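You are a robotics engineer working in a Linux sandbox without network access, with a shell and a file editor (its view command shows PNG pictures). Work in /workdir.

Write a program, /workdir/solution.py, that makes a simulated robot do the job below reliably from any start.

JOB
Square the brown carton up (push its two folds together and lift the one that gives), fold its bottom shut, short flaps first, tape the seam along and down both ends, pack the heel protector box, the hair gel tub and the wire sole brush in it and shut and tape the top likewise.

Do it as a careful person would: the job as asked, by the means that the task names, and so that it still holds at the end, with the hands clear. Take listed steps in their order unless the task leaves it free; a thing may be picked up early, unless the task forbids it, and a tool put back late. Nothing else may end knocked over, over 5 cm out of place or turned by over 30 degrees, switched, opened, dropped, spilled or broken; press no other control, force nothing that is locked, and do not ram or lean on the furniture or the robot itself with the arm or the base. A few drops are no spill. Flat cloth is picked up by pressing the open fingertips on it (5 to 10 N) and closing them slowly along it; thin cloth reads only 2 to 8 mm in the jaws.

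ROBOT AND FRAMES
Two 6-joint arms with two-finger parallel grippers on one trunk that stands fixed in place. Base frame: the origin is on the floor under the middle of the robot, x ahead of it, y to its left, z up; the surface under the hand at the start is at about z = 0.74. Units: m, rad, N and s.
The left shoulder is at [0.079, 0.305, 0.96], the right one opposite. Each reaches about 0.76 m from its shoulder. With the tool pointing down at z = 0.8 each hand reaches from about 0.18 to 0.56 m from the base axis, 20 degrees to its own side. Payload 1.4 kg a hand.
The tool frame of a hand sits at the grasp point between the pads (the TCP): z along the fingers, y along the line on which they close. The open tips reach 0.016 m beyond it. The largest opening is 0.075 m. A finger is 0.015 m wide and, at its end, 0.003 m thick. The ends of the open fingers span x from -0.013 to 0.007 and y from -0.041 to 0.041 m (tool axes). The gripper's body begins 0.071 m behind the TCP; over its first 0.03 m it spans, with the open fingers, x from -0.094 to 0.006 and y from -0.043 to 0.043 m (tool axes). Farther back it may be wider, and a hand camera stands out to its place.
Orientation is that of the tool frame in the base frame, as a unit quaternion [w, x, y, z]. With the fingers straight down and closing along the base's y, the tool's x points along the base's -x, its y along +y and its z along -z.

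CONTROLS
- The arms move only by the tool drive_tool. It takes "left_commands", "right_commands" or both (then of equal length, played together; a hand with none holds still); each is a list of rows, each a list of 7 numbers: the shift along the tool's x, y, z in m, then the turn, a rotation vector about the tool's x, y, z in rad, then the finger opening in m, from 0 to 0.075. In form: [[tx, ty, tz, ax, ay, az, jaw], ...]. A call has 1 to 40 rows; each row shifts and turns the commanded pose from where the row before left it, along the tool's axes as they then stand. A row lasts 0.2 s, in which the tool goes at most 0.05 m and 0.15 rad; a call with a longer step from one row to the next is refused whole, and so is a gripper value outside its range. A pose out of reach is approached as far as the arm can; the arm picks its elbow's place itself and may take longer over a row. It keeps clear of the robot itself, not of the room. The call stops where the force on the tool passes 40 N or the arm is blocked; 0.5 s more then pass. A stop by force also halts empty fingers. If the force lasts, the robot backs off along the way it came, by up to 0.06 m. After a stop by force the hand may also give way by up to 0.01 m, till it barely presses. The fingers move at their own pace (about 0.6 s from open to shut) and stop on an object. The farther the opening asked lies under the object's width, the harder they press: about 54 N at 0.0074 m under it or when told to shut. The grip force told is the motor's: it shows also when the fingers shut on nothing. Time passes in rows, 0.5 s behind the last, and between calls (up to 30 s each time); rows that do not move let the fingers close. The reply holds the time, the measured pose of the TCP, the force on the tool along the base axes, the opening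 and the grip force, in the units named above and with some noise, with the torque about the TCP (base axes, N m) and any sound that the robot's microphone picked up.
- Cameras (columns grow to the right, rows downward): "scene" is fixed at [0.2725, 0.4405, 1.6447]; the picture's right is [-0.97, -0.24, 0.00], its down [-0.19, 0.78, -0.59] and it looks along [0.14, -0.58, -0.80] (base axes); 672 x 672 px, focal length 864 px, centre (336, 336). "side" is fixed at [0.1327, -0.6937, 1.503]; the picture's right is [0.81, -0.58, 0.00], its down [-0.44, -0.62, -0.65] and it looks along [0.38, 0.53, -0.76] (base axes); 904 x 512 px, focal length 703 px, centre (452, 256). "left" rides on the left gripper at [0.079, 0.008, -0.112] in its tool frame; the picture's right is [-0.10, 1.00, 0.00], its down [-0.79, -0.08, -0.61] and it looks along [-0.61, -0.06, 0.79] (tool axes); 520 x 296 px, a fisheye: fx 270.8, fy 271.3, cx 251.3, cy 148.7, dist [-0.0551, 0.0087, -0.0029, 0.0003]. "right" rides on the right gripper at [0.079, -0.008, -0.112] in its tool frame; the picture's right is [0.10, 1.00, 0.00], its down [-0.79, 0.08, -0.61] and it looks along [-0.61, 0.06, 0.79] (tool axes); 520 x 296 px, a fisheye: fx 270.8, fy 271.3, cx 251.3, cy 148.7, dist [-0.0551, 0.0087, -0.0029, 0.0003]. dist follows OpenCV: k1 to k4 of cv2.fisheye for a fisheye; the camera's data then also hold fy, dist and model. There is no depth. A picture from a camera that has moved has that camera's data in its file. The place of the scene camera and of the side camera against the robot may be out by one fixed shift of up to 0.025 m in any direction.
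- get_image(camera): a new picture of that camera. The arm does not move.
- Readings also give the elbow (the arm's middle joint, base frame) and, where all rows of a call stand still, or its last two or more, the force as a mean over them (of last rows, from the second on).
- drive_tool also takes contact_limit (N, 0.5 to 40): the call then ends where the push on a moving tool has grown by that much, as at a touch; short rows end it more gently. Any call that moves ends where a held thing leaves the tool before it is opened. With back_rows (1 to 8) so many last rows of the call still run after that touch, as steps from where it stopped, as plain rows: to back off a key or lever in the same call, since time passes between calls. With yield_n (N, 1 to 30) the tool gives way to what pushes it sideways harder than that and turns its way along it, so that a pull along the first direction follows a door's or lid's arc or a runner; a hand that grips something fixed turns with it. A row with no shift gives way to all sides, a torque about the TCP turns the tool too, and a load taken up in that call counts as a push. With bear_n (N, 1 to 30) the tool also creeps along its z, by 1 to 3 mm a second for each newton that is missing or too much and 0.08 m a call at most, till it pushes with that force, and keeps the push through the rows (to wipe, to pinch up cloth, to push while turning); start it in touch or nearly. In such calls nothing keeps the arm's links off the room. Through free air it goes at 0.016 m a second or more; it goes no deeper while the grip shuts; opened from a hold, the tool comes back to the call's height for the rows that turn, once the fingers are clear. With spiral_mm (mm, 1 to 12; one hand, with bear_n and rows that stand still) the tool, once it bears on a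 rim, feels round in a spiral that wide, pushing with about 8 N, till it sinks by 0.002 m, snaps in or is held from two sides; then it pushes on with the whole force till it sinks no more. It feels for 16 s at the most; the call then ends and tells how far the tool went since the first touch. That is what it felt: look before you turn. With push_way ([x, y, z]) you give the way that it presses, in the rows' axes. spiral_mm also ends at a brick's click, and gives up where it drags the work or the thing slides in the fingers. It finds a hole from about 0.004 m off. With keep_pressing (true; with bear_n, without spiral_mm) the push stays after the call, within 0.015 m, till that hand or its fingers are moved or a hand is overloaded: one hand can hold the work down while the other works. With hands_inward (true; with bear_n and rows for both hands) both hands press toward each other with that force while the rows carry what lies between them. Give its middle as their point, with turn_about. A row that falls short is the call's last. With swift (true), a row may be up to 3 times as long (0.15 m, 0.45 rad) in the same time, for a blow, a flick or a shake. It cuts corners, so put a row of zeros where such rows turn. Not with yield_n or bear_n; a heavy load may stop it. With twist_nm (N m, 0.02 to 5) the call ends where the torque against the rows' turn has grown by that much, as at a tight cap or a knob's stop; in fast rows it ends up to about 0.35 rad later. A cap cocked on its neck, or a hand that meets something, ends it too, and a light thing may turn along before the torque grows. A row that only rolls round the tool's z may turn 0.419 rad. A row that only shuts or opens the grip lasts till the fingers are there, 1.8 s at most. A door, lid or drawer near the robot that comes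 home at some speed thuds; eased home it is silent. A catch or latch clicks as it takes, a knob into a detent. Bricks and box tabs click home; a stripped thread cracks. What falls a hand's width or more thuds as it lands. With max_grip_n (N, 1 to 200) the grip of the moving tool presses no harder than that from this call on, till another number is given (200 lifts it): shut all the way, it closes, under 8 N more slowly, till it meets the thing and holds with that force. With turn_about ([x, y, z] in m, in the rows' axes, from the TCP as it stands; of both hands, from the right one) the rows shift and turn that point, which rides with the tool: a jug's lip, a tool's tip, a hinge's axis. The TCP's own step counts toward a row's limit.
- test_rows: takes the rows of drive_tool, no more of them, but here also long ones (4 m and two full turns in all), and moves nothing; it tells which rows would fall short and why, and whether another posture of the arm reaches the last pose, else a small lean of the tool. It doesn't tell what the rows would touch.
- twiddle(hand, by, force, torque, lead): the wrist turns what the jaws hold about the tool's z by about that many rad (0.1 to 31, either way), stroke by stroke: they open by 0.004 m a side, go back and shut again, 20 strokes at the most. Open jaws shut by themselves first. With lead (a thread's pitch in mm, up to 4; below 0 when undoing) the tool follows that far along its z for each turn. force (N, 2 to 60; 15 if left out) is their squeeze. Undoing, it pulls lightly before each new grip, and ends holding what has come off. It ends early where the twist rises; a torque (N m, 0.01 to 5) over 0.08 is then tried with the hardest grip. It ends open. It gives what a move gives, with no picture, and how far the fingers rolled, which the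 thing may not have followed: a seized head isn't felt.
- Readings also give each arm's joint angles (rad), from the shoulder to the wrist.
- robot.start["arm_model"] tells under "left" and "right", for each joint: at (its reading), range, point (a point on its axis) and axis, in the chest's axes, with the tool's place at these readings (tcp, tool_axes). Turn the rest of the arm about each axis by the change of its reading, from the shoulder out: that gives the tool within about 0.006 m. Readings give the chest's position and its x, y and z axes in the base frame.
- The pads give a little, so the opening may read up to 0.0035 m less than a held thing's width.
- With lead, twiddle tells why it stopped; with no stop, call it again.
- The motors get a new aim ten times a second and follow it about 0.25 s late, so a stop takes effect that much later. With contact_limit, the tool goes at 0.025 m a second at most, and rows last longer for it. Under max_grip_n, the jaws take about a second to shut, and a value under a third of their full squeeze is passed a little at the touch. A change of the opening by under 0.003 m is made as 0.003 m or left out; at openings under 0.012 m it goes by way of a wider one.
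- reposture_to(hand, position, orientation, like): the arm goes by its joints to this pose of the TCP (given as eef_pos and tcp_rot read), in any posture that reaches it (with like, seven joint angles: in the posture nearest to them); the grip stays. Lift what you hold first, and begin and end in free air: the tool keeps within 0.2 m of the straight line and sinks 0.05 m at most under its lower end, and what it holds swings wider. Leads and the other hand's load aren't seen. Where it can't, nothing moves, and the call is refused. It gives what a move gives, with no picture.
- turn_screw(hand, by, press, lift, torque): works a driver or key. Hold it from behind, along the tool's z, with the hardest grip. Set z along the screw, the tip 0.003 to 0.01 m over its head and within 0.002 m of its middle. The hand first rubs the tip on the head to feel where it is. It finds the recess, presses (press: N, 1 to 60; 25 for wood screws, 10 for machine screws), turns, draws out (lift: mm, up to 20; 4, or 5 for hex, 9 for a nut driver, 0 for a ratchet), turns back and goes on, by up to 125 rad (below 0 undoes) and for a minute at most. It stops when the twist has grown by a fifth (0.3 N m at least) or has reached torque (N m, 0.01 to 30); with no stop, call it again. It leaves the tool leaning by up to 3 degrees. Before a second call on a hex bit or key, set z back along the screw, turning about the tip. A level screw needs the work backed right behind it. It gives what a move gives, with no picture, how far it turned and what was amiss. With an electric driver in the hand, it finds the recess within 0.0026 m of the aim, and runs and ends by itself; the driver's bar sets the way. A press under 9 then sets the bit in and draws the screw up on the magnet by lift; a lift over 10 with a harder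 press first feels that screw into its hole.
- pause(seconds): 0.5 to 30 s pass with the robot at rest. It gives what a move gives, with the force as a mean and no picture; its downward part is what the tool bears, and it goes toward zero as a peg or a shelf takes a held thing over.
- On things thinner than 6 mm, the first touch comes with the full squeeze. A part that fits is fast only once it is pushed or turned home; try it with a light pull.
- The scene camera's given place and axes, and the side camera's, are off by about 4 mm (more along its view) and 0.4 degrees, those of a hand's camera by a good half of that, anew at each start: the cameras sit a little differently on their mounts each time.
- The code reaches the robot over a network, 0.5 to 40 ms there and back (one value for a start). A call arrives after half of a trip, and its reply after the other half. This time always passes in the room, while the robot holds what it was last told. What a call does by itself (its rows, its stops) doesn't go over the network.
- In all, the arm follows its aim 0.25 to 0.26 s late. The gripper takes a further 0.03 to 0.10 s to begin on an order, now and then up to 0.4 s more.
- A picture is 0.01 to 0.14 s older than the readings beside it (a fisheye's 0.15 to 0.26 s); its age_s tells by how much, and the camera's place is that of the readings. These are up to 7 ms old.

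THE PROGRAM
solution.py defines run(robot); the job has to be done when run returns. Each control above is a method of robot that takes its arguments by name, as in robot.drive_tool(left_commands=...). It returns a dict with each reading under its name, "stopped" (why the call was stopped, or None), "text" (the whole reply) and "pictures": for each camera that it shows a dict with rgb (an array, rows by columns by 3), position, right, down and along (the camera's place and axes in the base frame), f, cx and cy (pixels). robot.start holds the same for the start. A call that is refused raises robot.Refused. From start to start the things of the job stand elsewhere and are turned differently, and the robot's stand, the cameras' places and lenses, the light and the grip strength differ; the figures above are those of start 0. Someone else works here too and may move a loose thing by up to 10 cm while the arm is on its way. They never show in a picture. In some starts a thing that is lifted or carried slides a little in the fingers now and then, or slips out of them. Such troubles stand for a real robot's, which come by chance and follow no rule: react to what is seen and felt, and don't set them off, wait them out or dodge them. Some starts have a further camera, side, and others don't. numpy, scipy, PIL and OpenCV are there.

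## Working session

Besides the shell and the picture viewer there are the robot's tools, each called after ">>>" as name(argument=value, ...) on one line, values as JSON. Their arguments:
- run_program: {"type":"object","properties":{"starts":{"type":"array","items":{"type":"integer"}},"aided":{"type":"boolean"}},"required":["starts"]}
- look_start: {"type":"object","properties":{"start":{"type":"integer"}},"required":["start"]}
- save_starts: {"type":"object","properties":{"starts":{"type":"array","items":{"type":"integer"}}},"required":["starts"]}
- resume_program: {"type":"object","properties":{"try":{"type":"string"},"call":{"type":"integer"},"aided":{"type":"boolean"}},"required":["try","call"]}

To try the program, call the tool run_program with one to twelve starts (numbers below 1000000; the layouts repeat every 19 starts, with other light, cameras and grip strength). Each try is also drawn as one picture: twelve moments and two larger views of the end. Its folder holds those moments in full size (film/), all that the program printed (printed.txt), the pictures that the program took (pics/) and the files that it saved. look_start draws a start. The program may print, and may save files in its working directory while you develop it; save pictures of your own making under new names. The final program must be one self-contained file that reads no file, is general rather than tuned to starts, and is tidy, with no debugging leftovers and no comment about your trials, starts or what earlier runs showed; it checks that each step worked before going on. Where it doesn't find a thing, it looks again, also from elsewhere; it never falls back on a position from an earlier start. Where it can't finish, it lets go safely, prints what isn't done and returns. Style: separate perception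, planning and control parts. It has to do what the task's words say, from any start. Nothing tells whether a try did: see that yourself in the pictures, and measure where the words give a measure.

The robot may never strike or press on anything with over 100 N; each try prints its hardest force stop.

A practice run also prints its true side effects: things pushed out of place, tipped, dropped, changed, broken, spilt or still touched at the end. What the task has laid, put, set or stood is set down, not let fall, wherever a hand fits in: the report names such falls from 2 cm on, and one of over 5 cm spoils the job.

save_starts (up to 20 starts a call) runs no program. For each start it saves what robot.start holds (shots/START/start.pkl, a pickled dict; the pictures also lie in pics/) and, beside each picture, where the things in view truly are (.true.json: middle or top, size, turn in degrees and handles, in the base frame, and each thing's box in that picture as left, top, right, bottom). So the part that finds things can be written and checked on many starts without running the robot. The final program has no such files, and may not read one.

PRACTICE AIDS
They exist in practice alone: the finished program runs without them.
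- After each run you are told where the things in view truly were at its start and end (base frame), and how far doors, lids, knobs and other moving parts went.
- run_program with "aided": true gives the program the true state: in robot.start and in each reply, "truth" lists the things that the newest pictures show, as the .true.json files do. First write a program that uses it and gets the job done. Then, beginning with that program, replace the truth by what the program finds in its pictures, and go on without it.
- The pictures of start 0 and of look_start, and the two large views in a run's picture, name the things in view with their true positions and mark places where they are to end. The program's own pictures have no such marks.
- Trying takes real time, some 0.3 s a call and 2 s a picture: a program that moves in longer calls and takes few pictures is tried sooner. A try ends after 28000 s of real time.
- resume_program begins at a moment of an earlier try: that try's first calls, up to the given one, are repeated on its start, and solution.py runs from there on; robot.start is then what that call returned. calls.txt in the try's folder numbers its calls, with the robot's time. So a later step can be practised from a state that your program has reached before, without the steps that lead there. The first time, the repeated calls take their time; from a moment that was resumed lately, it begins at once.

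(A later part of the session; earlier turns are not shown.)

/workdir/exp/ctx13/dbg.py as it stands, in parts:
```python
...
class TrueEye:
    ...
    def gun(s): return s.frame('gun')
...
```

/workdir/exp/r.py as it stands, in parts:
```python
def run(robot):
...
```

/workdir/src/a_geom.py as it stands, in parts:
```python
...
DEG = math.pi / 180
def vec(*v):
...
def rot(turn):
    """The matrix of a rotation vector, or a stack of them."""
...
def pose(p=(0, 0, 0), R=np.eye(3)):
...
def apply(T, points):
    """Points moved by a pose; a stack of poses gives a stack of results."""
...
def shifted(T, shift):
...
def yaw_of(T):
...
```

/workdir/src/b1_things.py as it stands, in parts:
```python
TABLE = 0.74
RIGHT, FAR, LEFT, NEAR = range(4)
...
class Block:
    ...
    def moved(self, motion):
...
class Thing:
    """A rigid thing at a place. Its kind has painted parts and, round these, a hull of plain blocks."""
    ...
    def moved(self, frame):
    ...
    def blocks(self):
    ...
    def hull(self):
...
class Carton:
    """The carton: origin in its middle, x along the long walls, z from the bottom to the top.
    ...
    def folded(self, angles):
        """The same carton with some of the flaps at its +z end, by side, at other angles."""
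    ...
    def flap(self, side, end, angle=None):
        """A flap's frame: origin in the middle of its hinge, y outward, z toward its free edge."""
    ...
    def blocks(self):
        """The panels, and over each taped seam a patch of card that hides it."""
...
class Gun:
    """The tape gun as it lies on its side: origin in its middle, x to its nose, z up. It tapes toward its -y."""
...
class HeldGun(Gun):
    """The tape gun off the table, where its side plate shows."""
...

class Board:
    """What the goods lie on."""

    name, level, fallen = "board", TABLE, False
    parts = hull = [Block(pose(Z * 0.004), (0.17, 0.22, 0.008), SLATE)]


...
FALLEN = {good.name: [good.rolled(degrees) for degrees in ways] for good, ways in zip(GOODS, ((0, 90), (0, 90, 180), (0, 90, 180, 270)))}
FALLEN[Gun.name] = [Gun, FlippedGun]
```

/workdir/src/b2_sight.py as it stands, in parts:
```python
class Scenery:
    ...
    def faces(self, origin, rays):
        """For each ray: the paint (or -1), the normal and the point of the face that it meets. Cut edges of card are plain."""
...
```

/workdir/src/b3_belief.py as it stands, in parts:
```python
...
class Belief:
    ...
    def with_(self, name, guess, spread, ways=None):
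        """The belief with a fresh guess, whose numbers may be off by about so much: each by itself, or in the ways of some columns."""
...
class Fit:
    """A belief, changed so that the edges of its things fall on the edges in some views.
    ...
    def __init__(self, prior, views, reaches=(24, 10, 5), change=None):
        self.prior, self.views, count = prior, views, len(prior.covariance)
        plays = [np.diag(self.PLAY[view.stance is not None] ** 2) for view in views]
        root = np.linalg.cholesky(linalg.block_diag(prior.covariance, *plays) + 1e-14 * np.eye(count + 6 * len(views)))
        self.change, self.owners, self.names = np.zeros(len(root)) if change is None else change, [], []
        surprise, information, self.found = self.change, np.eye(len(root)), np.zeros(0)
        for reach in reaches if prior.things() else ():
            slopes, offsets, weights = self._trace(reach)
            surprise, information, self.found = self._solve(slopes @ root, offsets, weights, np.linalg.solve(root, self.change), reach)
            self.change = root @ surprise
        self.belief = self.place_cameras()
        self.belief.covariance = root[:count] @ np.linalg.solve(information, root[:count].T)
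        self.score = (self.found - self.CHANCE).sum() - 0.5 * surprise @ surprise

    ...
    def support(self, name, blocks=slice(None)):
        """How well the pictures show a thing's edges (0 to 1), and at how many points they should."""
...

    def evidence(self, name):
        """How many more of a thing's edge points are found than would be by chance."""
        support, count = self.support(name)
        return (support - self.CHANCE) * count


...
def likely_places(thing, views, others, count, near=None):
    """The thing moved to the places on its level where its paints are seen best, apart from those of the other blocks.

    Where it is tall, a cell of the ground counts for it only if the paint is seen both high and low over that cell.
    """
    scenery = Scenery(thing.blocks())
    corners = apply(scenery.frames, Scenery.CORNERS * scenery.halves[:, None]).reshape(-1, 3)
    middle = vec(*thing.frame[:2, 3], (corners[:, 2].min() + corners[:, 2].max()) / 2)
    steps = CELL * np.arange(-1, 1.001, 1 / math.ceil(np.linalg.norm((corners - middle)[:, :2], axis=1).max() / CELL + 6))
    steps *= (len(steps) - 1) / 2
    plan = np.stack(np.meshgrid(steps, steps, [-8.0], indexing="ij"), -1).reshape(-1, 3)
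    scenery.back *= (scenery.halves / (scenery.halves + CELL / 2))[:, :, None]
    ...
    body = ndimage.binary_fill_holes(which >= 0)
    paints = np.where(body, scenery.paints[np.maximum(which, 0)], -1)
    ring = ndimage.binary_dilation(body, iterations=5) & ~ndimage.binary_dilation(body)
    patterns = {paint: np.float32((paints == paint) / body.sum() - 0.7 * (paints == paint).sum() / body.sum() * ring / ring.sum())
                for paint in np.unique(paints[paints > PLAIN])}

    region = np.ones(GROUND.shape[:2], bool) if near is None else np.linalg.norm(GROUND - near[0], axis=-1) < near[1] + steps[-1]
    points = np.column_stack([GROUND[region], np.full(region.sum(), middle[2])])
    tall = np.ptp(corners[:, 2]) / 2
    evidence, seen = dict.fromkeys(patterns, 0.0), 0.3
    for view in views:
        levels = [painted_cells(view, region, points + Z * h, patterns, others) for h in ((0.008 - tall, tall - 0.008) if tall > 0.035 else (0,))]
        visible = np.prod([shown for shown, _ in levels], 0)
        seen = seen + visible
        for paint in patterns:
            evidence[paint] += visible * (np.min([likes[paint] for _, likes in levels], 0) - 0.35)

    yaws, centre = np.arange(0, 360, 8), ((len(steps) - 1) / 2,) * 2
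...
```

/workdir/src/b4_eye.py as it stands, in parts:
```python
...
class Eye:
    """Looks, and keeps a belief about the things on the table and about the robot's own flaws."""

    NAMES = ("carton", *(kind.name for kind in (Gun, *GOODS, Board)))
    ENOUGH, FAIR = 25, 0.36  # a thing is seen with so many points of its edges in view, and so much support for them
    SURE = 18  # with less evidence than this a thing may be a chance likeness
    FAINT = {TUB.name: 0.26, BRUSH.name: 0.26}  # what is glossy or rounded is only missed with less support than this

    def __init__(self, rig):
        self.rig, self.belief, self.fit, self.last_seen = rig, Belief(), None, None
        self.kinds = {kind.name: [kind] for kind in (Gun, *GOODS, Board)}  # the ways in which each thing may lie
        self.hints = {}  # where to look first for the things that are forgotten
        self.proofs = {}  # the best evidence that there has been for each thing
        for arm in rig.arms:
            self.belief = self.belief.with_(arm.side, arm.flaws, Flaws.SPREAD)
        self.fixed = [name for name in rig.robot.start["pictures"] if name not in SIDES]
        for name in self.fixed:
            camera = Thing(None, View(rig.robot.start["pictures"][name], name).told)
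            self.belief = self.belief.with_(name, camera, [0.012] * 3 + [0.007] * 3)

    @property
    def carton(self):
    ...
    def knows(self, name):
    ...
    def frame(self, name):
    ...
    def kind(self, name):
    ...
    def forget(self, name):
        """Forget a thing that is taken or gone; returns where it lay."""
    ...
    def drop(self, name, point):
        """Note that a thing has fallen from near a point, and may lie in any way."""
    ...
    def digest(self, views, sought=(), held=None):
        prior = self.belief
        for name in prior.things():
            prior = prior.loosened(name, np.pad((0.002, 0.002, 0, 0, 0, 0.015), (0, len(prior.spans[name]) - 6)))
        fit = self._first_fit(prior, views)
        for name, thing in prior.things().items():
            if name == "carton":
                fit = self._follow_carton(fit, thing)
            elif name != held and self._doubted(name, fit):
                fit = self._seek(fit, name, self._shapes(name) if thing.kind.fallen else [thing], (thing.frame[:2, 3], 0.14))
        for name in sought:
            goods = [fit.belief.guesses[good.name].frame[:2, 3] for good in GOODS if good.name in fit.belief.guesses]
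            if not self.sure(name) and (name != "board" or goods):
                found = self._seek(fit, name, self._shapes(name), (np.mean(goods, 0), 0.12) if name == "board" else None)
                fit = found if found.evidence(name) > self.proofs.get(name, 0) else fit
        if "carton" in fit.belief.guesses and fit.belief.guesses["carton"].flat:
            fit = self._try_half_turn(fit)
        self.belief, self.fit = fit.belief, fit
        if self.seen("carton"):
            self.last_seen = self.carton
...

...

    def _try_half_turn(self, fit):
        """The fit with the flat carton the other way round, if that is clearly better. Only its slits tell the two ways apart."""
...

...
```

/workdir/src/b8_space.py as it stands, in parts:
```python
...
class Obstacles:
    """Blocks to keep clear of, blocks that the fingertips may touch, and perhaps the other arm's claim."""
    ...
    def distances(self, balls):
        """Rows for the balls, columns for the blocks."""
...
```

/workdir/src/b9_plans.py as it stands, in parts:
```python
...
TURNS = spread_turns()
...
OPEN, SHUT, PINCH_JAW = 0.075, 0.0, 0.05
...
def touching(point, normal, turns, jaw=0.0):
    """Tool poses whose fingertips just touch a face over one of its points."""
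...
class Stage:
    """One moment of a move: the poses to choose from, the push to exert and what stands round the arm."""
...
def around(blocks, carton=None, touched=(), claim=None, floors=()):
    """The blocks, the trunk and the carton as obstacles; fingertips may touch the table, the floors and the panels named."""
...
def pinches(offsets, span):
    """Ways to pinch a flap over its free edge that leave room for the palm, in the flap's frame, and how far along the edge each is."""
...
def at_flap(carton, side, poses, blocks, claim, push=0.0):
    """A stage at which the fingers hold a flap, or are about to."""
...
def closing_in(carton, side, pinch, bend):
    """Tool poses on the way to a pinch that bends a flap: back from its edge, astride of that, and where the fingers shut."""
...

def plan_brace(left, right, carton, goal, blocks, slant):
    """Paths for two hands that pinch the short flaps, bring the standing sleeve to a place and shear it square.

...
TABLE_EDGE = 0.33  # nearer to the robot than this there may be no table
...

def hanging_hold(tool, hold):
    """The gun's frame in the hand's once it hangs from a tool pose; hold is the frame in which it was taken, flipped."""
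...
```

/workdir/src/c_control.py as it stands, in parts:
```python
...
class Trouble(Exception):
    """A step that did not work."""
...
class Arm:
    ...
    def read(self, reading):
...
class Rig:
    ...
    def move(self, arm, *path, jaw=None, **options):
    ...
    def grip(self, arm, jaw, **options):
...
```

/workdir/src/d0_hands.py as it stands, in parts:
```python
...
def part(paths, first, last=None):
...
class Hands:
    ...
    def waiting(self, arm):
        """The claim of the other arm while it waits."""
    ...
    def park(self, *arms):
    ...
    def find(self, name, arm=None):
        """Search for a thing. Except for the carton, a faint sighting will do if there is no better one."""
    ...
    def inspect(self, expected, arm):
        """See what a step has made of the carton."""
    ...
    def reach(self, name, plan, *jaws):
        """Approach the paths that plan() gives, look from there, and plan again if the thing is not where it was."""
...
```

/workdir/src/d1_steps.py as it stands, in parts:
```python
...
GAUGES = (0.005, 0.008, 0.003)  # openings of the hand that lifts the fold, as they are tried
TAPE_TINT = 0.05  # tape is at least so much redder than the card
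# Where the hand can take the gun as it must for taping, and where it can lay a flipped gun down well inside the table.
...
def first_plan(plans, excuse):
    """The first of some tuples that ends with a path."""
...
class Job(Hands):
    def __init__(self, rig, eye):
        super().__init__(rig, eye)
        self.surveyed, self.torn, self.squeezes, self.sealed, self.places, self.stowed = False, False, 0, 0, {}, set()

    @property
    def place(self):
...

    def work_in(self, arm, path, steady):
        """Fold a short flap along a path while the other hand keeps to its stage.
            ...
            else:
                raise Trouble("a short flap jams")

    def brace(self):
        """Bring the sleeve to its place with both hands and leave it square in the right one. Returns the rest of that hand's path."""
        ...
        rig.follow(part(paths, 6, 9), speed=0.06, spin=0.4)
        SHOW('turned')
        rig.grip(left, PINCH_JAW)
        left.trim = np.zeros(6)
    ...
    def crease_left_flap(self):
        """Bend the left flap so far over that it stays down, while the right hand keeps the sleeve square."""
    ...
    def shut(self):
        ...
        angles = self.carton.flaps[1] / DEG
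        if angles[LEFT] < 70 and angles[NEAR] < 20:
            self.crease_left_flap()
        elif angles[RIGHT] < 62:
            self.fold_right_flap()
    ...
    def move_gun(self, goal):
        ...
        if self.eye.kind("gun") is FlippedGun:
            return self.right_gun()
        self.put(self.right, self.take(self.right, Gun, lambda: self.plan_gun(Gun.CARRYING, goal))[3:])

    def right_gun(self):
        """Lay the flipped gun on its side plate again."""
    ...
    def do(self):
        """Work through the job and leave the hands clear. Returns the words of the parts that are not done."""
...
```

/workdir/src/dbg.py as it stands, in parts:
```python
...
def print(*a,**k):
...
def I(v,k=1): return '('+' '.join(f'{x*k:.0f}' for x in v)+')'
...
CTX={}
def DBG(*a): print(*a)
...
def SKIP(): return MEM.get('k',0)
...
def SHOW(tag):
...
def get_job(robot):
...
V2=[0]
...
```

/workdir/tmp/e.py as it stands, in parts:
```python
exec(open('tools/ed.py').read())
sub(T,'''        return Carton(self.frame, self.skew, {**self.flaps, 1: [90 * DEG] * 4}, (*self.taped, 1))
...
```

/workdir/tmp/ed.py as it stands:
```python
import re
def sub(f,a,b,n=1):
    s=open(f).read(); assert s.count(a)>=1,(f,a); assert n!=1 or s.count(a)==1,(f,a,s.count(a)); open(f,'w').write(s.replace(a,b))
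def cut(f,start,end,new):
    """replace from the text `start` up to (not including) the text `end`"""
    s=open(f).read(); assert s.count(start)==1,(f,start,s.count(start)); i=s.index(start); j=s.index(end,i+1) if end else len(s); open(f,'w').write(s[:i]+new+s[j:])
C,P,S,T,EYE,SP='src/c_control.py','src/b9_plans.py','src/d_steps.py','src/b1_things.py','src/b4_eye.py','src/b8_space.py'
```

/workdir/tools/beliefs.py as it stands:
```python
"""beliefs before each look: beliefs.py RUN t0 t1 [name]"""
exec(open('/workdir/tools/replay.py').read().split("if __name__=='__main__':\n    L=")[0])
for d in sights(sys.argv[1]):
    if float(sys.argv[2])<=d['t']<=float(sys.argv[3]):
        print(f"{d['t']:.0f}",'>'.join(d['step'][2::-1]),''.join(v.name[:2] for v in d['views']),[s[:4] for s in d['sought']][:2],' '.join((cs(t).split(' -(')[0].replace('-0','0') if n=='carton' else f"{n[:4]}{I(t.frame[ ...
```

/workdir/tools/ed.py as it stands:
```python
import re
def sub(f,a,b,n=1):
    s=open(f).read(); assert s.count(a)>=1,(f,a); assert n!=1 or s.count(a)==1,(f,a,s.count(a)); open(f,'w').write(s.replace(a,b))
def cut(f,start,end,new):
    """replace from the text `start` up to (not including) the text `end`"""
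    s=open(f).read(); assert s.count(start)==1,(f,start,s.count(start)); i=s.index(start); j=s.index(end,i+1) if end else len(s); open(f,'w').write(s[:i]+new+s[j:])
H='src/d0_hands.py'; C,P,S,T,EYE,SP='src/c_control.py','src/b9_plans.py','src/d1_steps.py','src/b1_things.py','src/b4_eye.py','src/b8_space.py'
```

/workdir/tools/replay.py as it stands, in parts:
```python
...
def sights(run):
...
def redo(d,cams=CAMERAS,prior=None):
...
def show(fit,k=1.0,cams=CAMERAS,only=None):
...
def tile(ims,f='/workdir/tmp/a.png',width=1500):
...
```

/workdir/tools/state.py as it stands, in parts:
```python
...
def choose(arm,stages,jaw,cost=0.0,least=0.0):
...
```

```bash
cd /workdir; cp -r src tmp/src_v2; cat > tmp/e1.py <<'E'
exec(open('tools/ed.py').read())
B='src/b3_belief.py'
sub(EYE,'''            self.belief = self.belief.with_(name, camera, [0.012] * 3 + [0.007] * 3)
''','''            self.belief = self.belief.with_(name, camera, self.MOUNTING)
        if len(self.fixed) == 2:  # most of their shift they have in common
            first, second = (self.belief.spans[name][:3] for name in self.fixed)
            self.belief.covariance[first, second] = self.belief.covariance[second, first] = 0.0105 ** 2
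''')
sub(EYE,'''    FAINT = {''','''    MOUNTING = [0.012] * 3 + [0.007] * 3  # how far a fixed camera may be from where it is said to be
    FAINT = {''')
sub(EYE,'''        for name in sought:
            goods =''','''        fit = self._try_cameras(fit)
        for name in sought:
            goods =''')
sub(EYE,'''    def _try_half_turn(self, fit):''','''    def _try_cameras(self, fit):
        """The fit with a fixed camera placed anew, if its view does not go with what another one shows well."""
        for i, view in enumerate(fit.views):
            if view.stance is None and fit.agreements()[i] < 0.25 and max(fit.agreements()) > 0.5:
                other = Fit(fit.belief.with_(view.name, Thing(None, view.told), self.MOUNTING), fit.views, (40, 20, 10, 5))
                DBG('camera', view.name, np.round(fit.agreements(), 2), np.round(other.agreements(), 2))
                fit = other if other.agreements()[i] > 0.47 and max(np.delete(other.agreements(), i)) > 0.5 else fit
        return fit

    def _try_half_turn(self, fit):''')
sub(B,'''    def evidence(self, name):''','''    def agreements(self):
        """How well each view shows the edges that it should; middling if these are few."""
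        parts = np.split(self.found, np.cumsum([len(trace.owners) for trace in self.traces])[:-1])
        return [part.mean() if len(part) > 200 else 0.35 for part in parts] or [0.35] * len(self.views)

    def evidence(self, name):''')
sub(B,'''        self.change, self.owners, self.names = np.zeros(len(root)) if change is None else change, [], []''','''        self.change, self.owners, self.names, self.traces = np.zeros(len(root)) if change is None else change, [], [], []''')
sub(B,'''        return [part.mean() if len(part) > 200 else 0.35 for part in parts] or [0.35] * len(self.views)''','''        return [part.mean() if len(part) > 200 else 0.35 for part in parts] if self.traces else [0.35] * len(self.views)''')
# gun on edge
sub(T,'''class Board:''','''class StandingGun:
    """The tape gun as it may stand on edge after a fall, with its nose raised; plate is the way that its side plate faces."""

    name, fallen = Gun.name, True

    def __init__(self, plate, pitch, height):
        turn = pose(R=rot(-Y * pitch * DEG) @ rot(X * plate * math.pi / 2))
        self.plate, self.level, self.hub = Y * plate, TABLE + height, apply(turn, Gun.parts[2].frame[:3, 3])
        self.parts, self.hull = ([part.moved(turn) for part in these] for these in (HeldGun.parts, Gun.hull))


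class Board:''')
sub(T,'FALLEN[Gun.name] = [Gun, FlippedGun]','FALLEN[Gun.name] = [Gun, FlippedGun, StandingGun(-1, 21.4, 0.05), StandingGun(1, 6.5, 0.046)]')
sub(P,'''def hanging_hold(tool, hold):''','''def plan_topple(arm, gun, blocks, carton):
    """A path for shut fingers that push the standing gun over by the top of its roll, if possible onto its side plate."""
    free, beside = around(blocks, carton), around([*blocks, *gun.hull()], carton)
    top, turns = apply(gun.frame, gun.kind.hub) + Z * 0.033, TURNS[TURNS[:, 2, 2] < -0.7]
    for way in np.outer((1, -1), gun.frame[:3, :3] @ gun.kind.plate):
        lying = vec(*(top + way * 0.085)[:2], TABLE + 0.03, 0.055)
        stages = [Stage(touching(top + way * far + Z * height, -way, turns), space)
                  for far, height, space in ((-0.05, 0.06, beside), (-0.05, 0, beside), (0.04, 0, free), (0.03, 0.06, free))]
        path = choose(arm, stages, SHUT, np.where(turns[:, :, 2] @ way > 0.1, turns[:, 2, 2], np.inf), 0.002)
        if path and lying[0] > TABLE_EDGE and Obstacles([*blocks, *carton.blocks()]).distances(lying[None]).min() > 0:
            return path
    return None


def hanging_hold(tool, hold):''')
sub(S,'''            return self.right_gun()
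''','''            return self.right_gun()
        if self.eye.kind("gun") is not Gun:
            return self.topple_gun()
''')
sub(S,'''    def right_gun(self):''','''    def topple_gun(self):
        """Push the gun over from its edge."""
        eye, right = self.eye, self.right
        self.park(self.left)
        path = self.reach("gun", lambda: {right: plan_topple(right, Thing(eye.kind("gun"), eye.frame("gun")), eye.blocks(but=("gun",)), self.carton)}, SHUT)
        self.rig.move(right, *path[right][1:], speed=0.04)
        eye.drop("gun", eye.forget("gun")[:3, 3])
        self.find("gun")

    def right_gun(self):''')
# splay
sub(P,'''def plan_brace(left, right''','''def plan_splay(arm, carton, side, blocks, claim):
    """A path for fingers that pinch a long flap from above, bend it outward and let it come back."""
    along, pinch = pinches((-0.04, -0.02, 0, 0.02, 0.04), Carton.LENGTH)
    moments = [(poses, 0) for poses in closing_in(carton, side, pinch, 0)]
    moments += [(carton.flap(side, 1, angle * DEG) @ shifted(pinch, Z * back), push)
                for angle, back, push in ((0, 0, 5), (-14, 0, 6), (-28, 0, 6), (-6, 0, 3), (-6, 0, 0), (-6, 0.05, 0))]
    stages = [at_flap(carton, side, poses, blocks, claim, push) for poses, push in moments]
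    return choose(arm, stages, PINCH_JAW, 6 * np.abs(along) + 0.5 * np.abs(pinch[:, 0, 2]), 0.002)


def plan_brace(left, right''')
sub(S,'''    def work_in(self, arm, path, steady):''','''    def splay(self, side):
        """Bend a long flap out of the way of the short ones."""
        rig = self.rig

        def plan(arm):
            return plan_splay(arm, self.carton, side, self.eye.blocks(), self.waiting(arm))

        arm, _ = first_plan(((arm, plan(arm)) for arm in rig.arms), "no hand reaches a long flap")
        self.park(rig.other(arm))
        path = self.reach("carton", lambda: {arm: plan(arm)}, PINCH_JAW)[arm]
        rig.move(arm, *path[1:3], speed=0.06)
        self.pinch(arm)
        rig.move(arm, *path[3:-1], speed=0.06, spin=0.4)
        rig.grip(arm, 0.03)
        rig.move(arm, path[-1], speed=0.08)
        self.leaning = LEANING
        self.inspect(self.carton.folded({side: -4 * DEG}), arm)
        SHOW('splayed')

    def jam(self):
        """Note that a short flap has jammed: the long ones then have to lean well out."""
        self.leaning = -LEANING
        return Trouble("a short flap jams")

    def work_in(self, arm, path, steady):''')
sub(S,'''                raise Trouble("a short flap jams")

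    def brace''','''                raise self.jam()

    def brace''')
sub(S,'''        SHOW('turned')
''','''        SHOW('turned %.4f' % right.width)
        if right.width > 0.014:
            raise self.jam()
''')
sub(S,'''        if angles[LEFT] < 70 and angles[NEAR] < 20:
            self.crease_left_flap()
''','''        in_the_way = [side for side in (NEAR, FAR) if self.leaning < angles[side] < 20]
        if angles[LEFT] < 70 and in_the_way:
            self.splay(in_the_way[0])
        elif angles[LEFT] < 70 and angles[NEAR] < 20:
            self.crease_left_flap()
''')
sub(S,'''        self.surveyed, self.torn, self.squeezes, self.sealed, self.places, self.stowed = False, False, 0, 0, {}, set()
''','''        self.surveyed, self.torn, self.squeezes, self.sealed, self.places, self.stowed = False, False, 0, 0, {}, set()
        self.leaning = LEANING
''')
sub(S,'''TAPE_TINT = 0.05''','''LEANING = 3  # a long flap that leans in by more degrees is in the way of the short ones
TAPE_TINT = 0.05''')
E
python3 tmp/e1.py; cat exp/r.py; cat tools/mk.sh; cat tools/state.py; for r in 119_start124 119_start126 119_start128 119_start120 119_start121 119_start123 118_start111 118_start105; do python3 - <<E
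exec(open('/workdir/tools/replay.py').read().split("if __name__=='__main__':\n    L=")[0])
import subprocess
S=sights("$r")
for d in S:
    if 'brace' in d['step'] and 'glance' in d['step']:
        print("$r",subprocess.run(['python3','tools/seg.py',"$r",str(d['t']-2.5),str(d['t']),'r'],capture_output=True,text=True).stdout.strip().split('\n')[-1])
E
done
```

```text
def run(robot):
    j=get_job(robot); CTX.update(most=3,upto=8)
    if SKIP()==3: j.torn=True
    try: builtins.print('LEFT',j.do()[:1])
    except SystemExit: builtins.print('stopped at task',SKIP())
#!/bin/bash
# usage: mk.sh exp/foo.py  -> builds an experiment as solution.py
cd /workdir
cat $(ls src/[a-d]*_*.py | LC_ALL=C sort) src/dbg.py "$@" > solution.py
python3 -m py_compile solution.py
exec(open('/workdir/tools/layouts.py').read().split("if __name__")[0])
import time
class Rb: start=start(0)
def state(t):
    """job as at the mark whose time is t (newest such)"""
    f=max((f for f in glob.glob('/workdir/states/*.pkl') if abs(float(os.path.basename(f).split('_')[0])-t)<0.051),key=os.path.getmtime)
    d=pload(f); rig=Rig(Rb); MEM.clear(); MEM.update(d['mem'])
    for a,v in zip(rig.arms,d['arms']): a.__dict__.update(v); a.body=Body(a.flaws.nominal); a.kin=a.body.kin=a.flaws.kin; a.pose=a.aim.copy(); a.width=a.jaw
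    eye=DevEye(rig); j=Job(rig,eye); CTX.update(rig=rig,eye=eye,job=j); j.__dict__.update(MEM.get('job',{})); return j
_choose=choose
VERB=[0]
def choose(arm,stages,jaw,cost=0.0,least=0.0):
    p=_choose(arm,stages,jaw,cost,least)
    if p is None and VERB[0]: print(arm.side); why(arm,stages,jaw,1)
    return p
119_start124 174.8 (512 -252 926) z(87 7 -48) lag(2 3 4) F(0 0 2) 0.0027
119_start124 720.9 (544 -258 863) z(87 10 -49) lag(0 -1 4) F(1 -2 3) 0.0027
119_start126 309.9 (514 -250 927) z(87 8 -48) lag(0 0 2) F(1 -1 2) 0.0025
119_start126 830.5 (543 -258 863) z(87 9 -49) lag(2 -1 4) F(0 -1 2) 0.0025
119_start128 233.8 (512 -255 924) z(87 6 -49) lag(2 6 5) F(1 -1 1) 0.0026
119_start128 957.4 (545 -257 864) z(87 9 -49) lag(-0 -1 3) F(-1 -2 3) 0.0026
119_start120 182.7 (512 -252 923) z(87 6 -48) lag(3 2 6) F(1 0 0) 0.0027
119_start120 832.4 (543 -259 864) z(87 9 -48) lag(2 1 4) F(2 0 3) 0.0027
119_start121 180.1 (513 -257 926) z(88 5 -47) lag(1 7 4) F(0 -1 1) 0.0026
119_start121 732.0 (542 -258 865) z(87 9 -49) lag(3 -1 2) F(-0 1 3) 0.0026
119_start123 200.0 (511 -254 925) z(87 6 -48) lag(3 4 5) F(0 0 2) 0.0026
119_start123 730.1 (542 -258 863) z(87 9 -49) lag(2 -0 4) F(1 1 3) 0.0026
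118_start111 169.4 (512 -252 925) z(87 7 -49) lag(2 2 4) F(1 -0 1) 0.0027
118_start111 1074.0 (543 -258 864) z(87 10 -48) lag(2 -1 3) F(-1 0 4) 0.0027
118_start105 242.8 (511 -250 927) z(87 7 -48) lag(3 0 2) F(1 0 4) 0.0025
118_start105 780.9 (542 -257 864) z(87 10 -49) lag(3 -2 3) F(-0 2 4) 0.0025
```

```bash
cd /workdir; sed -i 's/if right.width > 0.014:/if right.width > 0.008:/' src/d1_steps.py; cat > tmp/t1.py <<'E'
exec(open('/workdir/tools/replay.py').read().split("if __name__=='__main__':\n    L=")[0])
V2[0]=False
S=sights('119_start118')
for t in (28,122,603):
    d=min(S,key=lambda d:abs(d['t']-t)); t0=time.time(); eye=redo(d); v=d['views'][0]; T=eye.belief.guesses['scene'].frame
    print(t,I(T[:3,3]-v.told[:3,3],1000),np.round(eye.fit.agreements(),2),round(time.time()-t0,1))
S=sights('119_start122'); ims=[]; V2[0]=True
for d in S:
    if 325<d['t']<365 and 'gun' in d['sought']:
        d['kinds']['gun']=FALLEN['gun']; t0=time.time(); eye=redo(d); 
        print(d['t'],eye.knows('gun') and (FALLEN['gun'].index(eye.kind('gun')),I(eye.frame('gun')[:3,3],1000),yaw_of(eye.frame('gun'))/DEG,np.round(eye.fit.support('gun'),2)),round(time.time()-t0,1))
        if eye.knows('gun'): ims+=show(eye.fit,2,only='gun')
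if ims: tile(ims)
E
python3 tmp/t1.py 2>&1 | cut -c1-220
```

```text
camera scene [0.1  0.67 0.6  0.7 ] [0.65 0.67 0.6  0.71]
28 (-3 -10 -19) [0.65 0.67 0.6  0.71] 12.8
camera scene [0.12 0.69 0.69 0.35] [0.66 0.69 0.69 0.35]
122 (-5 -7 -12) [0.66 0.69 0.69 0.35] 11.4
camera scene [0.06 0.59 0.33 0.35] [0.52 0.6  0.32 0.35]
603 (-7 -2 -9) [0.52 0.6  0.32 0.35] 16.4
    flap 2 87 [ 0.42 46.  ] > 86 [ 0.42 46.  ] -1
    flap 0 88 [ 0.3 41. ] > 85 [ 0.28 42.  ] -2
    seek gun [(309, [0.12, 110.0]), (296, [0.07, 167.0]), (315, [0.16, 91.0]), (273, [0.11, 332.0]), (273, [0.09, 357.0]), (288, [0.1, 259.0]), (251, [0.09, 412.0]), (277, [0.15, 482.0]), (417, [0.51, 359.0]), (297, [0.0
338.1 (2, '(554 -588 789)', 111.30224460675068, array([  0.51, 359.  ])) 5.5
    flap 2 87 [ 0.4 51. ] > 86 [ 0.39 52.  ] 3
    flap 0 88 [ 0.46 40.  ] > 86 [ 0.4 32. ] -10
    seek gun [(341, [0.11, 349.0]), (357, [0.13, 308.0]), (370, [0.11, 85.0]), (342, [0.08, 322.0]), (357, [0.17, 415.0]), (361, [0.19, 557.0]), (351, [0.14, 367.0]), (342, [0.13, 369.0]), (330, [0.05, 314.0]), (352, [0.
343.4 False 5.2
    flap 2 87 [ 0.4 45. ] > 88 [ 0.41 45.  ] 0
    flap 0 88 [0.5 9. ] > 6 [ 0.05 54.  ] -24
    seek gun [(279, [0.11, 329.0]), (312, [0.13, 102.0]), (280, [0.08, 287.0]), (318, [0.14, 71.0]), (289, [0.12, 314.0]), (296, [0.14, 294.0]), (301, [0.2, 535.0]), (284, [0.14, 328.0]), (280, [0.11, 322.0]), (277, [0.0
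349.0 False 5.2
    flap 2 87 [ 0.42 58.  ] > 84 [ 0.37 54.  ] -5
    flap 0 88 [ 0.4 51. ] > 89 [ 0.39 50.  ] -3
    seek gun [(382, [0.08, 218.0]), (392, [0.09, 130.0]), (379, [0.06, 243.0]), (385, [0.11, 184.0]), (401, [0.15, 207.0]), (418, [0.21, 105.0]), (402, [0.22, 447.0]), (387, [0.11, 252.0]), (363, [0.11, 449.0]), (364, [0
356.0 False 5.3
    flap 2 87 [ 0.42 51.  ] > 85 [ 0.41 51.  ] -5
    flap 0 88 [ 0.37 49.  ] > 87 [ 0.37 50.  ] -3
    seek gun [(474, [0.1, 109.0]), (475, [0.13, 110.0]), (465, [0.18, 145.0]), (450, [0.05, 186.0]), (465, [0.19, 466.0]), (478, [0.14, 186.0]), (461, [0.13, 227.0]), (414, [0.11, 520.0]), (463, [0.19, 497.0]), (462, [0.
362.6 False 5.5
```

```bash
cd /workdir; cat > tmp/e2.py <<'E'
exec(open('tools/ed.py').read())
B='src/b3_belief.py'
sub(B,'''    tall = np.ptp(corners[:, 2]) / 2
''','''    tall = np.ptp(corners[:, 2]) / 2 * isinstance(thing, Carton)
''')
sub(B,'Where it is tall, a cell','Where it is a tall carton, a cell')
E
python3 tmp/e2.py; cat > tmp/t1.py <<'E'
exec(open('/workdir/tools/replay.py').read().split("if __name__=='__main__':\n    L=")[0])
S=sights('119_start122'); ims=[]; V2[0]=False
for d in S:
    if 325<d['t']<385 and 'gun' in d['sought']:
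        d['kinds']['gun']=FALLEN['gun']; t0=time.time(); eye=redo(d); 
        print(d['t'],eye.knows('gun') and (FALLEN['gun'].index(eye.kind('gun')),I(eye.frame('gun')[:3,3],1000),yaw_of(eye.frame('gun'))/DEG,np.round(eye.fit.support('gun'),2)),round(time.time()-t0,1))
        if eye.knows('gun'): ims+=show(eye.fit,2,only='gun')
if ims: tile(ims)
E
python3 tmp/t1.py 2>&1 | cut -c1-220; sed -n '/^def SKIP/,/^def /p;/^def get_job/,/^def /p;/^def MARK/,/^def /p' src/dbg.py; uptime
```

```text
338.1 (2, '(556 -592 785)', 110.90391348101883, array([  0.4, 353. ])) 4.4
343.4 (2, '(554 -588 788)', 111.13549340908453, array([  0.53, 440.  ])) 4.4
349.0 (2, '(553 -586 788)', 111.3733789525036, array([  0.46, 400.  ])) 4.2
356.0 (2, '(553 -589 791)', 110.87161263146213, array([  0.52, 288.  ])) 4.6
362.6 False 4.8
371.2 (2, '(553 -588 789)', 110.95139186450332, array([  0.53, 426.  ])) 4.6
380.8 (2, '(554 -587 788)', 111.04369961340068, array([  0.53, 508.  ])) 5.1
def MARK():
    j=CTX['job']; MEM['job']={k:v for k,v in j.__dict__.items() if k in ('homes','surveyed','torn','squeezes','stowed','places','sealed')}
    if not j.loads and MEM.get('at')!=(CTX['rig'].robot.n,MEM.get('k')): CTX['eye'].save(); MEM['at']=(CTX['rig'].robot.n+1,MEM.get('k')); mark(CTX['rig'])
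def SKIP(): return MEM.get('k',0)
def SKIP(): return MEM.get('k',0)
def PASSED():
def get_job(robot):
    rig=get_rig(robot); eye=DevEye(rig); j=Job(rig,eye); CTX.update(rig=rig,eye=eye,job=j); j.__dict__.update(MEM.get('job',{}))
    if 'eye' in MEM: eye.look()
    return j
def ROLLER():
 03:31:47 up 20:09,  0 users,  load average: 1.48, 0.78, 0.58
```

```bash
cd /workdir; sed -i "s/('homes','surveyed','torn','squeezes','stowed','places','sealed')/('homes','surveyed','torn','squeezes','stowed','places','sealed','leaning')/" src/dbg.py; sed -n '/^def PASSED/,/^def /p' src/dbg.py; cat > exp/r.py <<'E'
def run(robot):
    j=get_job(robot); CTX.update(most=3,upto=SKIP()+1)
    if len(j.eye.kinds['gun'])>1: j.eye.kinds['gun']=FALLEN['gun']
    try: builtins.print('LEFT',j.do()[:1])
    except SystemExit: builtins.print('stopped at task',SKIP())
E
tools/mk.sh exp/r.py
```

```text
def PASSED():
    MEM['k']=SKIP()+1
    if SKIP()>=CTX.get('upto',99): raise SystemExit
def WHERE(e):
```

>>> resume_program(try="119_start122", call=305)

```text
start 122: the program ran to its end; ended at 509 s after 110 calls; force stops 0; side effects: none; picture: runs/120_start122/film.png
truly, at the start (base frame, m): brown carton middle [0.475, -0.103, 0.742], turned -110.0 degrees; heel protector box middle [0.516, 0.125, 0.764], turned 3.0 degrees; brown carton inside top [0.436, -0.089, 0.808], turned -110.0 degrees; hair gel tub middle [0.452, 0.201, 0.766], turned 0.0 degrees; wire sole brush middle [0.492, 0.28, 0.761], turned -3.0 degrees; brown carton back bottom flap middle [0.355, -0.198, 0.75], turned to 0.0 degrees (shut 90.0, open 0.0); brown carton right bottom flap middle [0.347, -0.232, 0.744], turned to -0.0 degrees (shut 90.0, open 0.0); brown carton front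 bottom flap middle [0.399, -0.075, 0.742], turned to 0.0 degrees (shut 90.0, open 0.0); brown carton left bottom flap middle [0.414, -0.044, 0.748], turned to 0.0 degrees (shut 90.0, open 0.0); brown carton back wall middle [0.432, -0.225, 0.75], turned to 178.0 degrees (shut 90.0, open 0.0); brown carton right wall middle [0.42, -0.258, 0.744], turned to 2.0 degrees (shut 90.0, open 0.0); brown carton left wall middle [0.487, -0.07, 0.748], turned to 2.0 degrees (shut 90.0, open 0.0); brown carton back top flap middle [0.508, -0.252, 0.75], turned to 0.0 degrees (shut 90.0, open 0.0); brown carton right top flap middle [0.493, -0.284, 0.744], turned to -0.0 degrees (shut 90.0, open 0.0); brown carton front top flap middle [0.552, -0.13, 0.742], turned to 0.0 degrees (shut 90.0, open 0.0); brown carton left top flap middle [0.56, -0.096, 0.748], turned to 0.0 degrees (shut 90.0, open 0.0)
truly, at the end (base frame, m): brown carton middle [0.391, -0.238, 0.854], turned -61.0 degrees; heel protector box middle [0.516, 0.125, 0.764], turned 3.0 degrees; brown carton inside top [0.449, -0.206, 0.896], turned -61.0 degrees; hair gel tub middle [0.452, 0.201, 0.766], turned 0.0 degrees; wire sole brush middle [0.492, 0.28, 0.761], turned -3.0 degrees; goods board middle [0.492, 0.198, 0.744], turned 0.0 degrees; brown carton front bottom flap middle [0.414, -0.225, 0.922], turned to 52.2 degrees (shut 90.0, open 0.0); brown carton right bottom flap middle [0.484, -0.267, 0.899], turned to 87.9 degrees (shut 90.0, open 0.0); brown carton right wall middle [0.5, -0.297, 0.854], turned to 88.2 degrees (shut 90.0, open 0.0); brown carton front top flap middle [0.391, -0.238, 0.773], turned to 0.1 degrees (shut 90.0, open 0.0); brown carton right top flap middle [0.499, -0.296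, 0.777], turned to 0.2 degrees (shut 90.0, open 0.0); red tape gun middle [0.647, -0.575, 0.789], turned 76.0 degrees; brown carton back bottom flap middle [0.487, -0.189, 0.923], turned to 51.3 degrees (shut 90.0, open 0.0); brown carton left bottom flap middle [0.416, -0.148, 0.899], turned to 88.0 degrees (shut 90.0, open 0.0)
truly, parts that move: brown carton back bottom flap turns from 90 (shut) to 0 (open) degrees: 0 at the start, -21.8 to 90 on the way, 51.3 at the end; brown carton right bottom flap turns from 90 (shut) to 0 (open) degrees: -0 at the start, -1.3 to 99.6 on the way, 87.9 at the end; brown carton front bottom flap turns from 90 (shut) to 0 (open) degrees: 0 at the start, -0.3 to 89.9 on the way, 52.2 at the end; brown carton left bottom flap turns from 90 (shut) to 0 (open) degrees: 0 at the start, -23.3 to 158 on the way, 88 at the end; brown carton back wall turns from 90 (shut) to 0 (open) degrees: 178 at the start, 45 to 178 on the way, 91.8 at the end; brown carton right wall turns from 90 (shut) to 0 (open) degrees: 2 at the start, 2 to 135 on the way, 88.2 at the end; brown carton left wall turns from 90 (shut) to 0 (open) degrees: 2 at the start, 2 to 135 on the way, 88.2 at the end; brown carton back top flap turns from 90 (shut) to 0 (open) degrees: 0 at the start, -0.3 to 1.3 on the way, 0.8 at the end
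stopped at task 3
```

>>> resume_program(try="119_start127", call=659)

```text
start 127: the program ran to its end; ended at 726 s after 5 calls; force stops 0; side effects: none; picture: runs/121_start127/film.png
truly, at the start (base frame, m): brown carton middle [0.476, -0.146, 0.742], turned -74.0 degrees; heel protector box middle [0.394, 0.05, 0.764], turned -67.0 degrees; brown carton inside top [0.436, -0.158, 0.808], turned -74.0 degrees; hair gel tub middle [0.442, 0.137, 0.766], turned -70.0 degrees; wire sole brush middle [0.53, 0.126, 0.761], turned -73.0 degrees; brown carton left bottom flap middle [0.392, -0.133, 0.748], turned to 0.0 degrees (shut 90.0, open 0.0); brown carton front bottom flap middle [0.398, -0.168, 0.742], turned to 0.0 degrees (shut 90.0, open 0.0); brown carton left wall middle [0.467, -0.112, 0.748], turned to 2.0 degrees (shut 90.0, open 0.0); brown carton back bottom flap middle [0.433, -0.293, 0.75], turned to 0.0 degrees (shut 90.0, open 0.0); brown carton right bottom flap middle [0.446, -0.326, 0.744], turned to -0.0 degrees (shut 90.0, open 0.0); brown carton back wall middle [0.511, -0.271, 0.75], turned to 178.0 degrees (shut 90.0, open 0.0); brown carton left top flap middle [0.541, -0.091, 0.748], turned to 0.0 degrees (shut 90.0, open 0.0); brown carton front top flap middle [0.555, -0.124, 0.742], turned to 0.0 degrees (shut 90.0, open 0.0); brown carton back top flap middle [0.59, -0.249, 0.75], turned to 0.0 degrees (shut 90.0, open 0.0); goods board middle [0.453, 0.098, 0.744], turned -70.0 degrees
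truly, at the end (base frame, m): brown carton middle [0.522, -0.193, 0.79], turned -59.0 degrees; heel protector box middle [0.444, -0.227, 0.763], turned -63.0 degrees; hair gel tub middle [0.488, -0.288, 0.767], turned 125.0 degrees; wire sole brush middle [0.508, -0.223, 0.76], turned 115.0 degrees; brown carton back top flap middle [0.412, -0.262, 0.873], turned to 4.8 degrees (shut 90.0, open 0.0); brown carton left top flap middle [0.414, -0.141, 0.868], turned to 0.0 degrees (shut 90.0, open 0.0); brown carton back wall middle [0.409, -0.264, 0.792], turned to 91.0 degrees (shut 90.0, open 0.0); brown carton front top flap middle [0.525, -0.191, 0.871], turned to -4.2 degrees (shut 90.0, open 0.0); brown carton right top flap middle [0.52, -0.316, 0.868], turned to -1.5 degrees (shut 90.0, open 0.0); brown carton left wall middle [0.413, -0.141, 0.791], turned to 89.0 degrees (shut 90.0, open 0.0); brown carton right wall middle [0.518, -0.316, 0.791], turned to 89.0 degrees (shut 90.0, open 0.0); brown carton right bottom flap middle [0.5, -0.288, 0.746], turned to 89.6 degrees (shut 90.0, open 0.0); goods board middle [0.453, 0.098, 0.744], turned -70.0 degrees
truly, parts that move: brown carton left bottom flap turns from 90 (shut) to 0 (open) degrees: 0 at the start, -23.9 to 158.7 on the way, 89.6 at the end; brown carton front bottom flap turns from 90 (shut) to 0 (open) degrees: 0 at the start, -2 to 90.4 on the way, 89.6 at the end; brown carton left wall turns from 90 (shut) to 0 (open) degrees: 2 at the start, 2 to 135 on the way, 89 at the end; brown carton back bottom flap turns from 90 (shut) to 0 (open) degrees: 0 at the start, -19.7 to 90.4 on the way, 89.3 at the end; brown carton right bottom flap turns from 90 (shut) to 0 (open) degrees: -0 at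 the start, -3.8 to 103.3 on the way, 89.6 at the end; brown carton back wall turns from 90 (shut) to 0 (open) degrees: 178 at the start, 45 to 178 on the way, 91 at the end; brown carton left top flap turns from 90 (shut) to 0 (open) degrees: 0 at the start, 0 to 0 on the way, 0 at the end; brown carton front top flap turns from 90 (shut) to 0 (open) degrees: 0 at the start, -13.4 to 3.8 on the way, -4.2 at the end
stopped at task 8
```

```bash
cd /workdir; cut -c1-170 runs/120_start122/dev.txt | head -30; python3 tools/seg.py 120_start122 335 380 r | cut -c1-150; sed -i 's/upto=SKIP()+1/upto=9 if SKIP()>4 else 4/' exp/r.py; tools/mk.sh exp/r.py
```

```text
resume at [335.1      0.3316   0.3029   1.0387   0.3237  -0.2383   1.0167] nearest 0.000387298334620699
<t386.5 c344> <t417.9 c364>    @t417.9 shut>tape>move_gun>topple_gun>reach>approach the hands cannot get there
nudge left (3, 0.03, np.float64(0.015)) c(438 -205 854) yaw-55 z(0 -0 100) sk2 +(88 38 83 38) -(-0 2 1 0)
[nudged] ?
<t448.2 c382>    @t450.7 shut>tape>move_gun>topple_gun>reach>approach the hands cannot get there
The carton has to stand elsewhere: the hands cannot get there
place (455 -210 -61)
nudge left (2, 0.048100000000000004, np.float64(0.015)) c(443 -213 853) yaw-61 z(0 -0 100) sk2 +(87 38 87 38) -(-0 1 0 0)
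[nudged] ?
<t477.8 c398>    @t480.4 shut>tape>move_gun>topple_gun>reach>approach the hands cannot get there
nudge left (3, 0.03, np.float64(0.015)) c(456 -204 853) yaw-62 z(0 -0 100) sk2 +(87 38 87 38) -(0 1 1 0)
[nudged] ?
<t506.0 c414>    @t508.5 shut>tape>move_gun>topple_gun>reach>approach the hands cannot get there
339.3 (467 -393 909) z(22 -5 -97) lag(2 -1 -2) F(-2 1 1) 0.0751  
346.8 (377 -507 906) z(18 -12 -98) lag(-0 -1 1) F(4 -2 1) 0.0751  
356.5 (486 -570 890) z(26 -17 -95) lag(-0 -0 -2) F(4 -3 2) 0.0  
357.2 (485 -570 888) z(26 -17 -95) lag(1 -1 -0) F(-7 6 -2) 0.0  
362.4 (489 -577 886) z(26 -17 -95) lag(-1 -1 -2) F(4 -3 0) 0.0  
363.1 (489 -577 885) z(26 -17 -95) lag(-1 -1 -1) F(-1 1 -0) 0.0  
369.2 (563 -550 875) z(25 -16 -96) lag(-0 1 9) F(-3 2 -2) 0.0  
372.6 (471 -540 892) z(30 -18 -94) lag(-1 0 3) F(2 -1 0) 0.0749  
379.5 (515 -556 904) z(33 -18 -93) lag(-1 3 -8) F(2 -1 1) 0.0749  
```

>>> resume_program(try="119_start127", call=659)

```text
start 127: the program ran to its end; ended at 1100 s after 356 calls; force stops 0; side effects: none; picture: runs/122_start127/film.png
truly, at the start (base frame, m): brown carton middle [0.476, -0.146, 0.742], turned -74.0 degrees; heel protector box middle [0.394, 0.05, 0.764], turned -67.0 degrees; brown carton inside top [0.436, -0.158, 0.808], turned -74.0 degrees; hair gel tub middle [0.442, 0.137, 0.766], turned -70.0 degrees; wire sole brush middle [0.53, 0.126, 0.761], turned -73.0 degrees; brown carton left bottom flap middle [0.392, -0.133, 0.748], turned to 0.0 degrees (shut 90.0, open 0.0); brown carton front bottom flap middle [0.398, -0.168, 0.742], turned to 0.0 degrees (shut 90.0, open 0.0); brown carton left wall middle [0.467, -0.112, 0.748], turned to 2.0 degrees (shut 90.0, open 0.0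); brown carton back bottom flap middle [0.433, -0.293, 0.75], turned to 0.0 degrees (shut 90.0, open 0.0); brown carton right bottom flap middle [0.446, -0.326, 0.744], turned to -0.0 degrees (shut 90.0, open 0.0); brown carton back wall middle [0.511, -0.271, 0.75], turned to 178.0 degrees (shut 90.0, open 0.0); brown carton left top flap middle [0.541, -0.091, 0.748], turned to 0.0 degrees (shut 90.0, open 0.0); brown carton front top flap middle [0.555, -0.124, 0.742], turned to 0.0 degrees (shut 90.0, open 0.0); brown carton back top flap middle [0.59, -0.249, 0.75], turned to 0.0 degrees (shut 90.0, open 0.0); goods board middle [0.453, 0.098, 0.744], turned -70.0 degrees
truly, at the end (base frame, m): brown carton middle [0.525, -0.141, 0.792], turned -44.0 degrees; heel protector box middle [0.443, -0.21, 0.762], turned -44.0 degrees; hair gel tub middle [0.495, -0.257, 0.766], turned 146.0 degrees; wire sole brush middle [0.49, -0.199, 0.761], turned 136.0 degrees; red tape gun middle [0.393, -0.658, 0.769], turned 25.0 degrees; brown carton back top flap middle [0.432, -0.236, 0.871], turned to 3.4 degrees (shut 90.0, open 0.0); goods board middle [0.453, 0.098, 0.744], turned -70.0 degrees; brown carton back wall middle [0.432, -0.237, 0.79], turned to 89.7 degrees (shut 90.0, open 0.0); brown carton right top flap middle [0.551, -0.26, 0.868], turned to 1.1 degrees (shut 90.0, open 0.0); brown carton right wall middle [0.552, -0.259, 0.791], turned to 90.3 degrees (shut 90.0, open 0.0)
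truly, parts that move: brown carton left bottom flap turns from 90 (shut) to 0 (open) degrees: 0 at the start, 0 to 89.6 on the way, 89.6 at the end; brown carton front bottom flap turns from 90 (shut) to 0 (open) degrees: 0 at the start, 0 to 89.6 on the way, 89.3 at the end; brown carton left wall turns from 90 (shut) to 0 (open) degrees: 2 at the start, 2 to 90.3 on the way, 90.3 at the end; brown carton back bottom flap turns from 90 (shut) to 0 (open) degrees: 0 at the start, 0 to 89.4 on the way, 89.3 at the end; brown carton right bottom flap turns from 90 (shut) to 0 (open) degrees: -0 at the start, -0 to 89.6 on the way, 89.6 at the end; brown carton back wall turns from 90 (shut) to 0 (open) degrees: 178 at the start, 89.7 to 178 on the way, 89.7 at the end; brown carton left top flap turns from 90 (shut) to 0 (open) degrees: 0 at the start, -23.7 to 0 on the way, -7.4 at the end; brown carton front top flap turns from 90 (shut) to 0 (open) degrees: 0 at the start, -4.2 to 0 on the way, -4 at the end
LEFT ['shutting and taping the top']
```

```bash
cd /workdir; cut -c1-170 runs/122_start127/dev.txt | head -60; python3 tools/beliefs.py 122_start127 725 900 cart | cut -c1-150;  python3 tools/seg.py 122_start127 725 750 l | cut -c1-150
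```

```text
resume at [725.2      0.3255   0.3045   1.0452   0.3619  -0.2481   1.0051] nearest 0.00022360679775006604
Done: packing the wire sole brush
[splayed] ?
<t748.4 c684> [splayed] ?
<t764.8 c702> [splayed] ?
<t782.8 c721> [splayed] ?
<t800.6 c740> [splayed] ?
<t818.4 c758> [splayed] ?
<t837.3 c777> [both] ?
[sheared] ?
[square] ?
[turned 0.0163] ?
A step did not work: a short flap jams
   @t859.3 shut>crease_left_flap>brace 
[again] ?
<t881.7 c811> [splayed] ?
<t903.9 c831> [splayed] ?
<t920.8 c850> [splayed] ?
<t938.7 c869> [both] ?
[sheared] ?
[square] ?
[turned 0.0204] ?
A step did not work: a short flap jams
   @t958.3 shut>crease_left_flap>brace 
[again] ?
<t977.2 c902> [splayed] ?
<t998.9 c921> [both] ?
[sheared] ?
[square] ?
[turned 0.0206] ?
A step did not work: a short flap jams
   @t1018.6 shut>crease_left_flap>brace 
[again] ?
<t1037.1 c954> [splayed] ?
<t1059.4 c974> [splayed] ?
<t1077.1 c993> [splayed] ?
<t1093.9 c1011> 
726 <module>>run>get_job scsileri [] c(464 -232 791) yaw-59 z(1 1 100) sk-1 +(-2 -5 1 5)
735 shut>splay>reach scsile [] c(464 -232 791) yaw-59 z(1 1 100) sk-1 +(-2 -5 1 5)
747 find>search>view scsileri ['cart'] c(464 -232 791) yaw-59 z(1 1 100) sk-1 +(-3 -5 0 -4)
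752 shut>splay>reach scsile [] c(465 -227 790) yaw-55 z(-1 -1 100) sk-1 +(-4 -4 0 4)
764 find>search>view scsileri ['cart'] c(465 -228 791) yaw-55 z(-1 -1 100) sk-1 +(-4 -5 -1 -4)
769 shut>splay>reach scsile [] c(458 -223 790) yaw-46 z(-1 -1 100) sk-1 +(-4 -5 1 4)
782 find>search>view scsileri ['cart'] c(458 -223 790) yaw-46 z(-1 -1 100) sk-1 +(-4 -5 3 -4)
787 shut>splay>reach scsile [] c(457 -221 790) yaw-45 z(-1 -1 100) sk-1 +(-4 -5 1 4)
799 find>search>view scsileri ['cart'] c(457 -221 791) yaw-45 z(-1 -1 100) sk-1 +(-4 -4 0 -4)
804 shut>splay>reach scsile [] c(454 -216 790) yaw-39 z(-1 -1 100) sk-1 +(-4 -4 0 4)
817 find>search>view scsileri ['cart'] c(454 -216 791) yaw-39 z(-1 -1 100) sk-1 +(-4 -4 0 -4)
823 shut>splay>reach scsile [] c(451 -215 791) yaw-32 z(-1 -1 100) sk-1 +(-4 -5 2 4)
836 find>search>view scsileri ['cart'] c(451 -215 791) yaw-32 z(-1 -2 100) sk-1 +(-4 -5 0 -4)
847 crease_left_flap>brace>reach scsileri [] c(448 -214 791) yaw-27 z(-1 -2 100) sk-1 +(-4 -5 0 3)
876 find>search>view scsileri ['cart'] c(448 -214 791) yaw-27 z(0 -1 100) sk-1 +(-1 -4 -1 3)
890 shut>splay>reach scsile [] c(472 -208 791) yaw-57 z(-1 0 100) sk-1 +(1 -5 -9 3)
728.6 (338 290 1029) z(35 -44 -83) lag(-1 1 -1) F(1 -0 1) 0.0745  
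732.8 (393 -229 917) z(31 -65 -70) lag(-1 1 -3) F(6 -8 1) 0.0505  
733.5 (392 -225 909) z(31 -63 -71) lag(0 -2 5) F(-4 8 -2) 0.0505  
734.2 (395 -227 916) z(31 -65 -70) lag(-3 -0 -2) F(6 -8 2) 0.0505  
737.1 (409 -258 885) z(31 -65 -69) lag(-2 -1 -6) F(-2 3 -0) 0.0505  
738.2 (409 -258 885) z(31 -65 -70) lag(-2 -1 -6) F(-3 5 -0) 0.0025  
742.6 (401 -264 883) z(43 -58 -69) lag(-0 1 -4) F(-1 2 -0) 0.0025  
743.5 (401 -263 882) z(42 -58 -69) lag(0 0 -4) F(-2 3 -1) 0.0304  
744.8 (398 -264 935) z(42 -58 -69) lag(-1 -2 -6) F(-3 7 -2) 0.0304  
746.2 (375 -113 956) z(29 -38 -88) lag(-1 -0 1) F(-4 5 -2) 0.0748  
749.8 (393 -226 916) z(41 -65 -64) lag(-4 -2 -5) F(2 -1 2) 0.0498  
```

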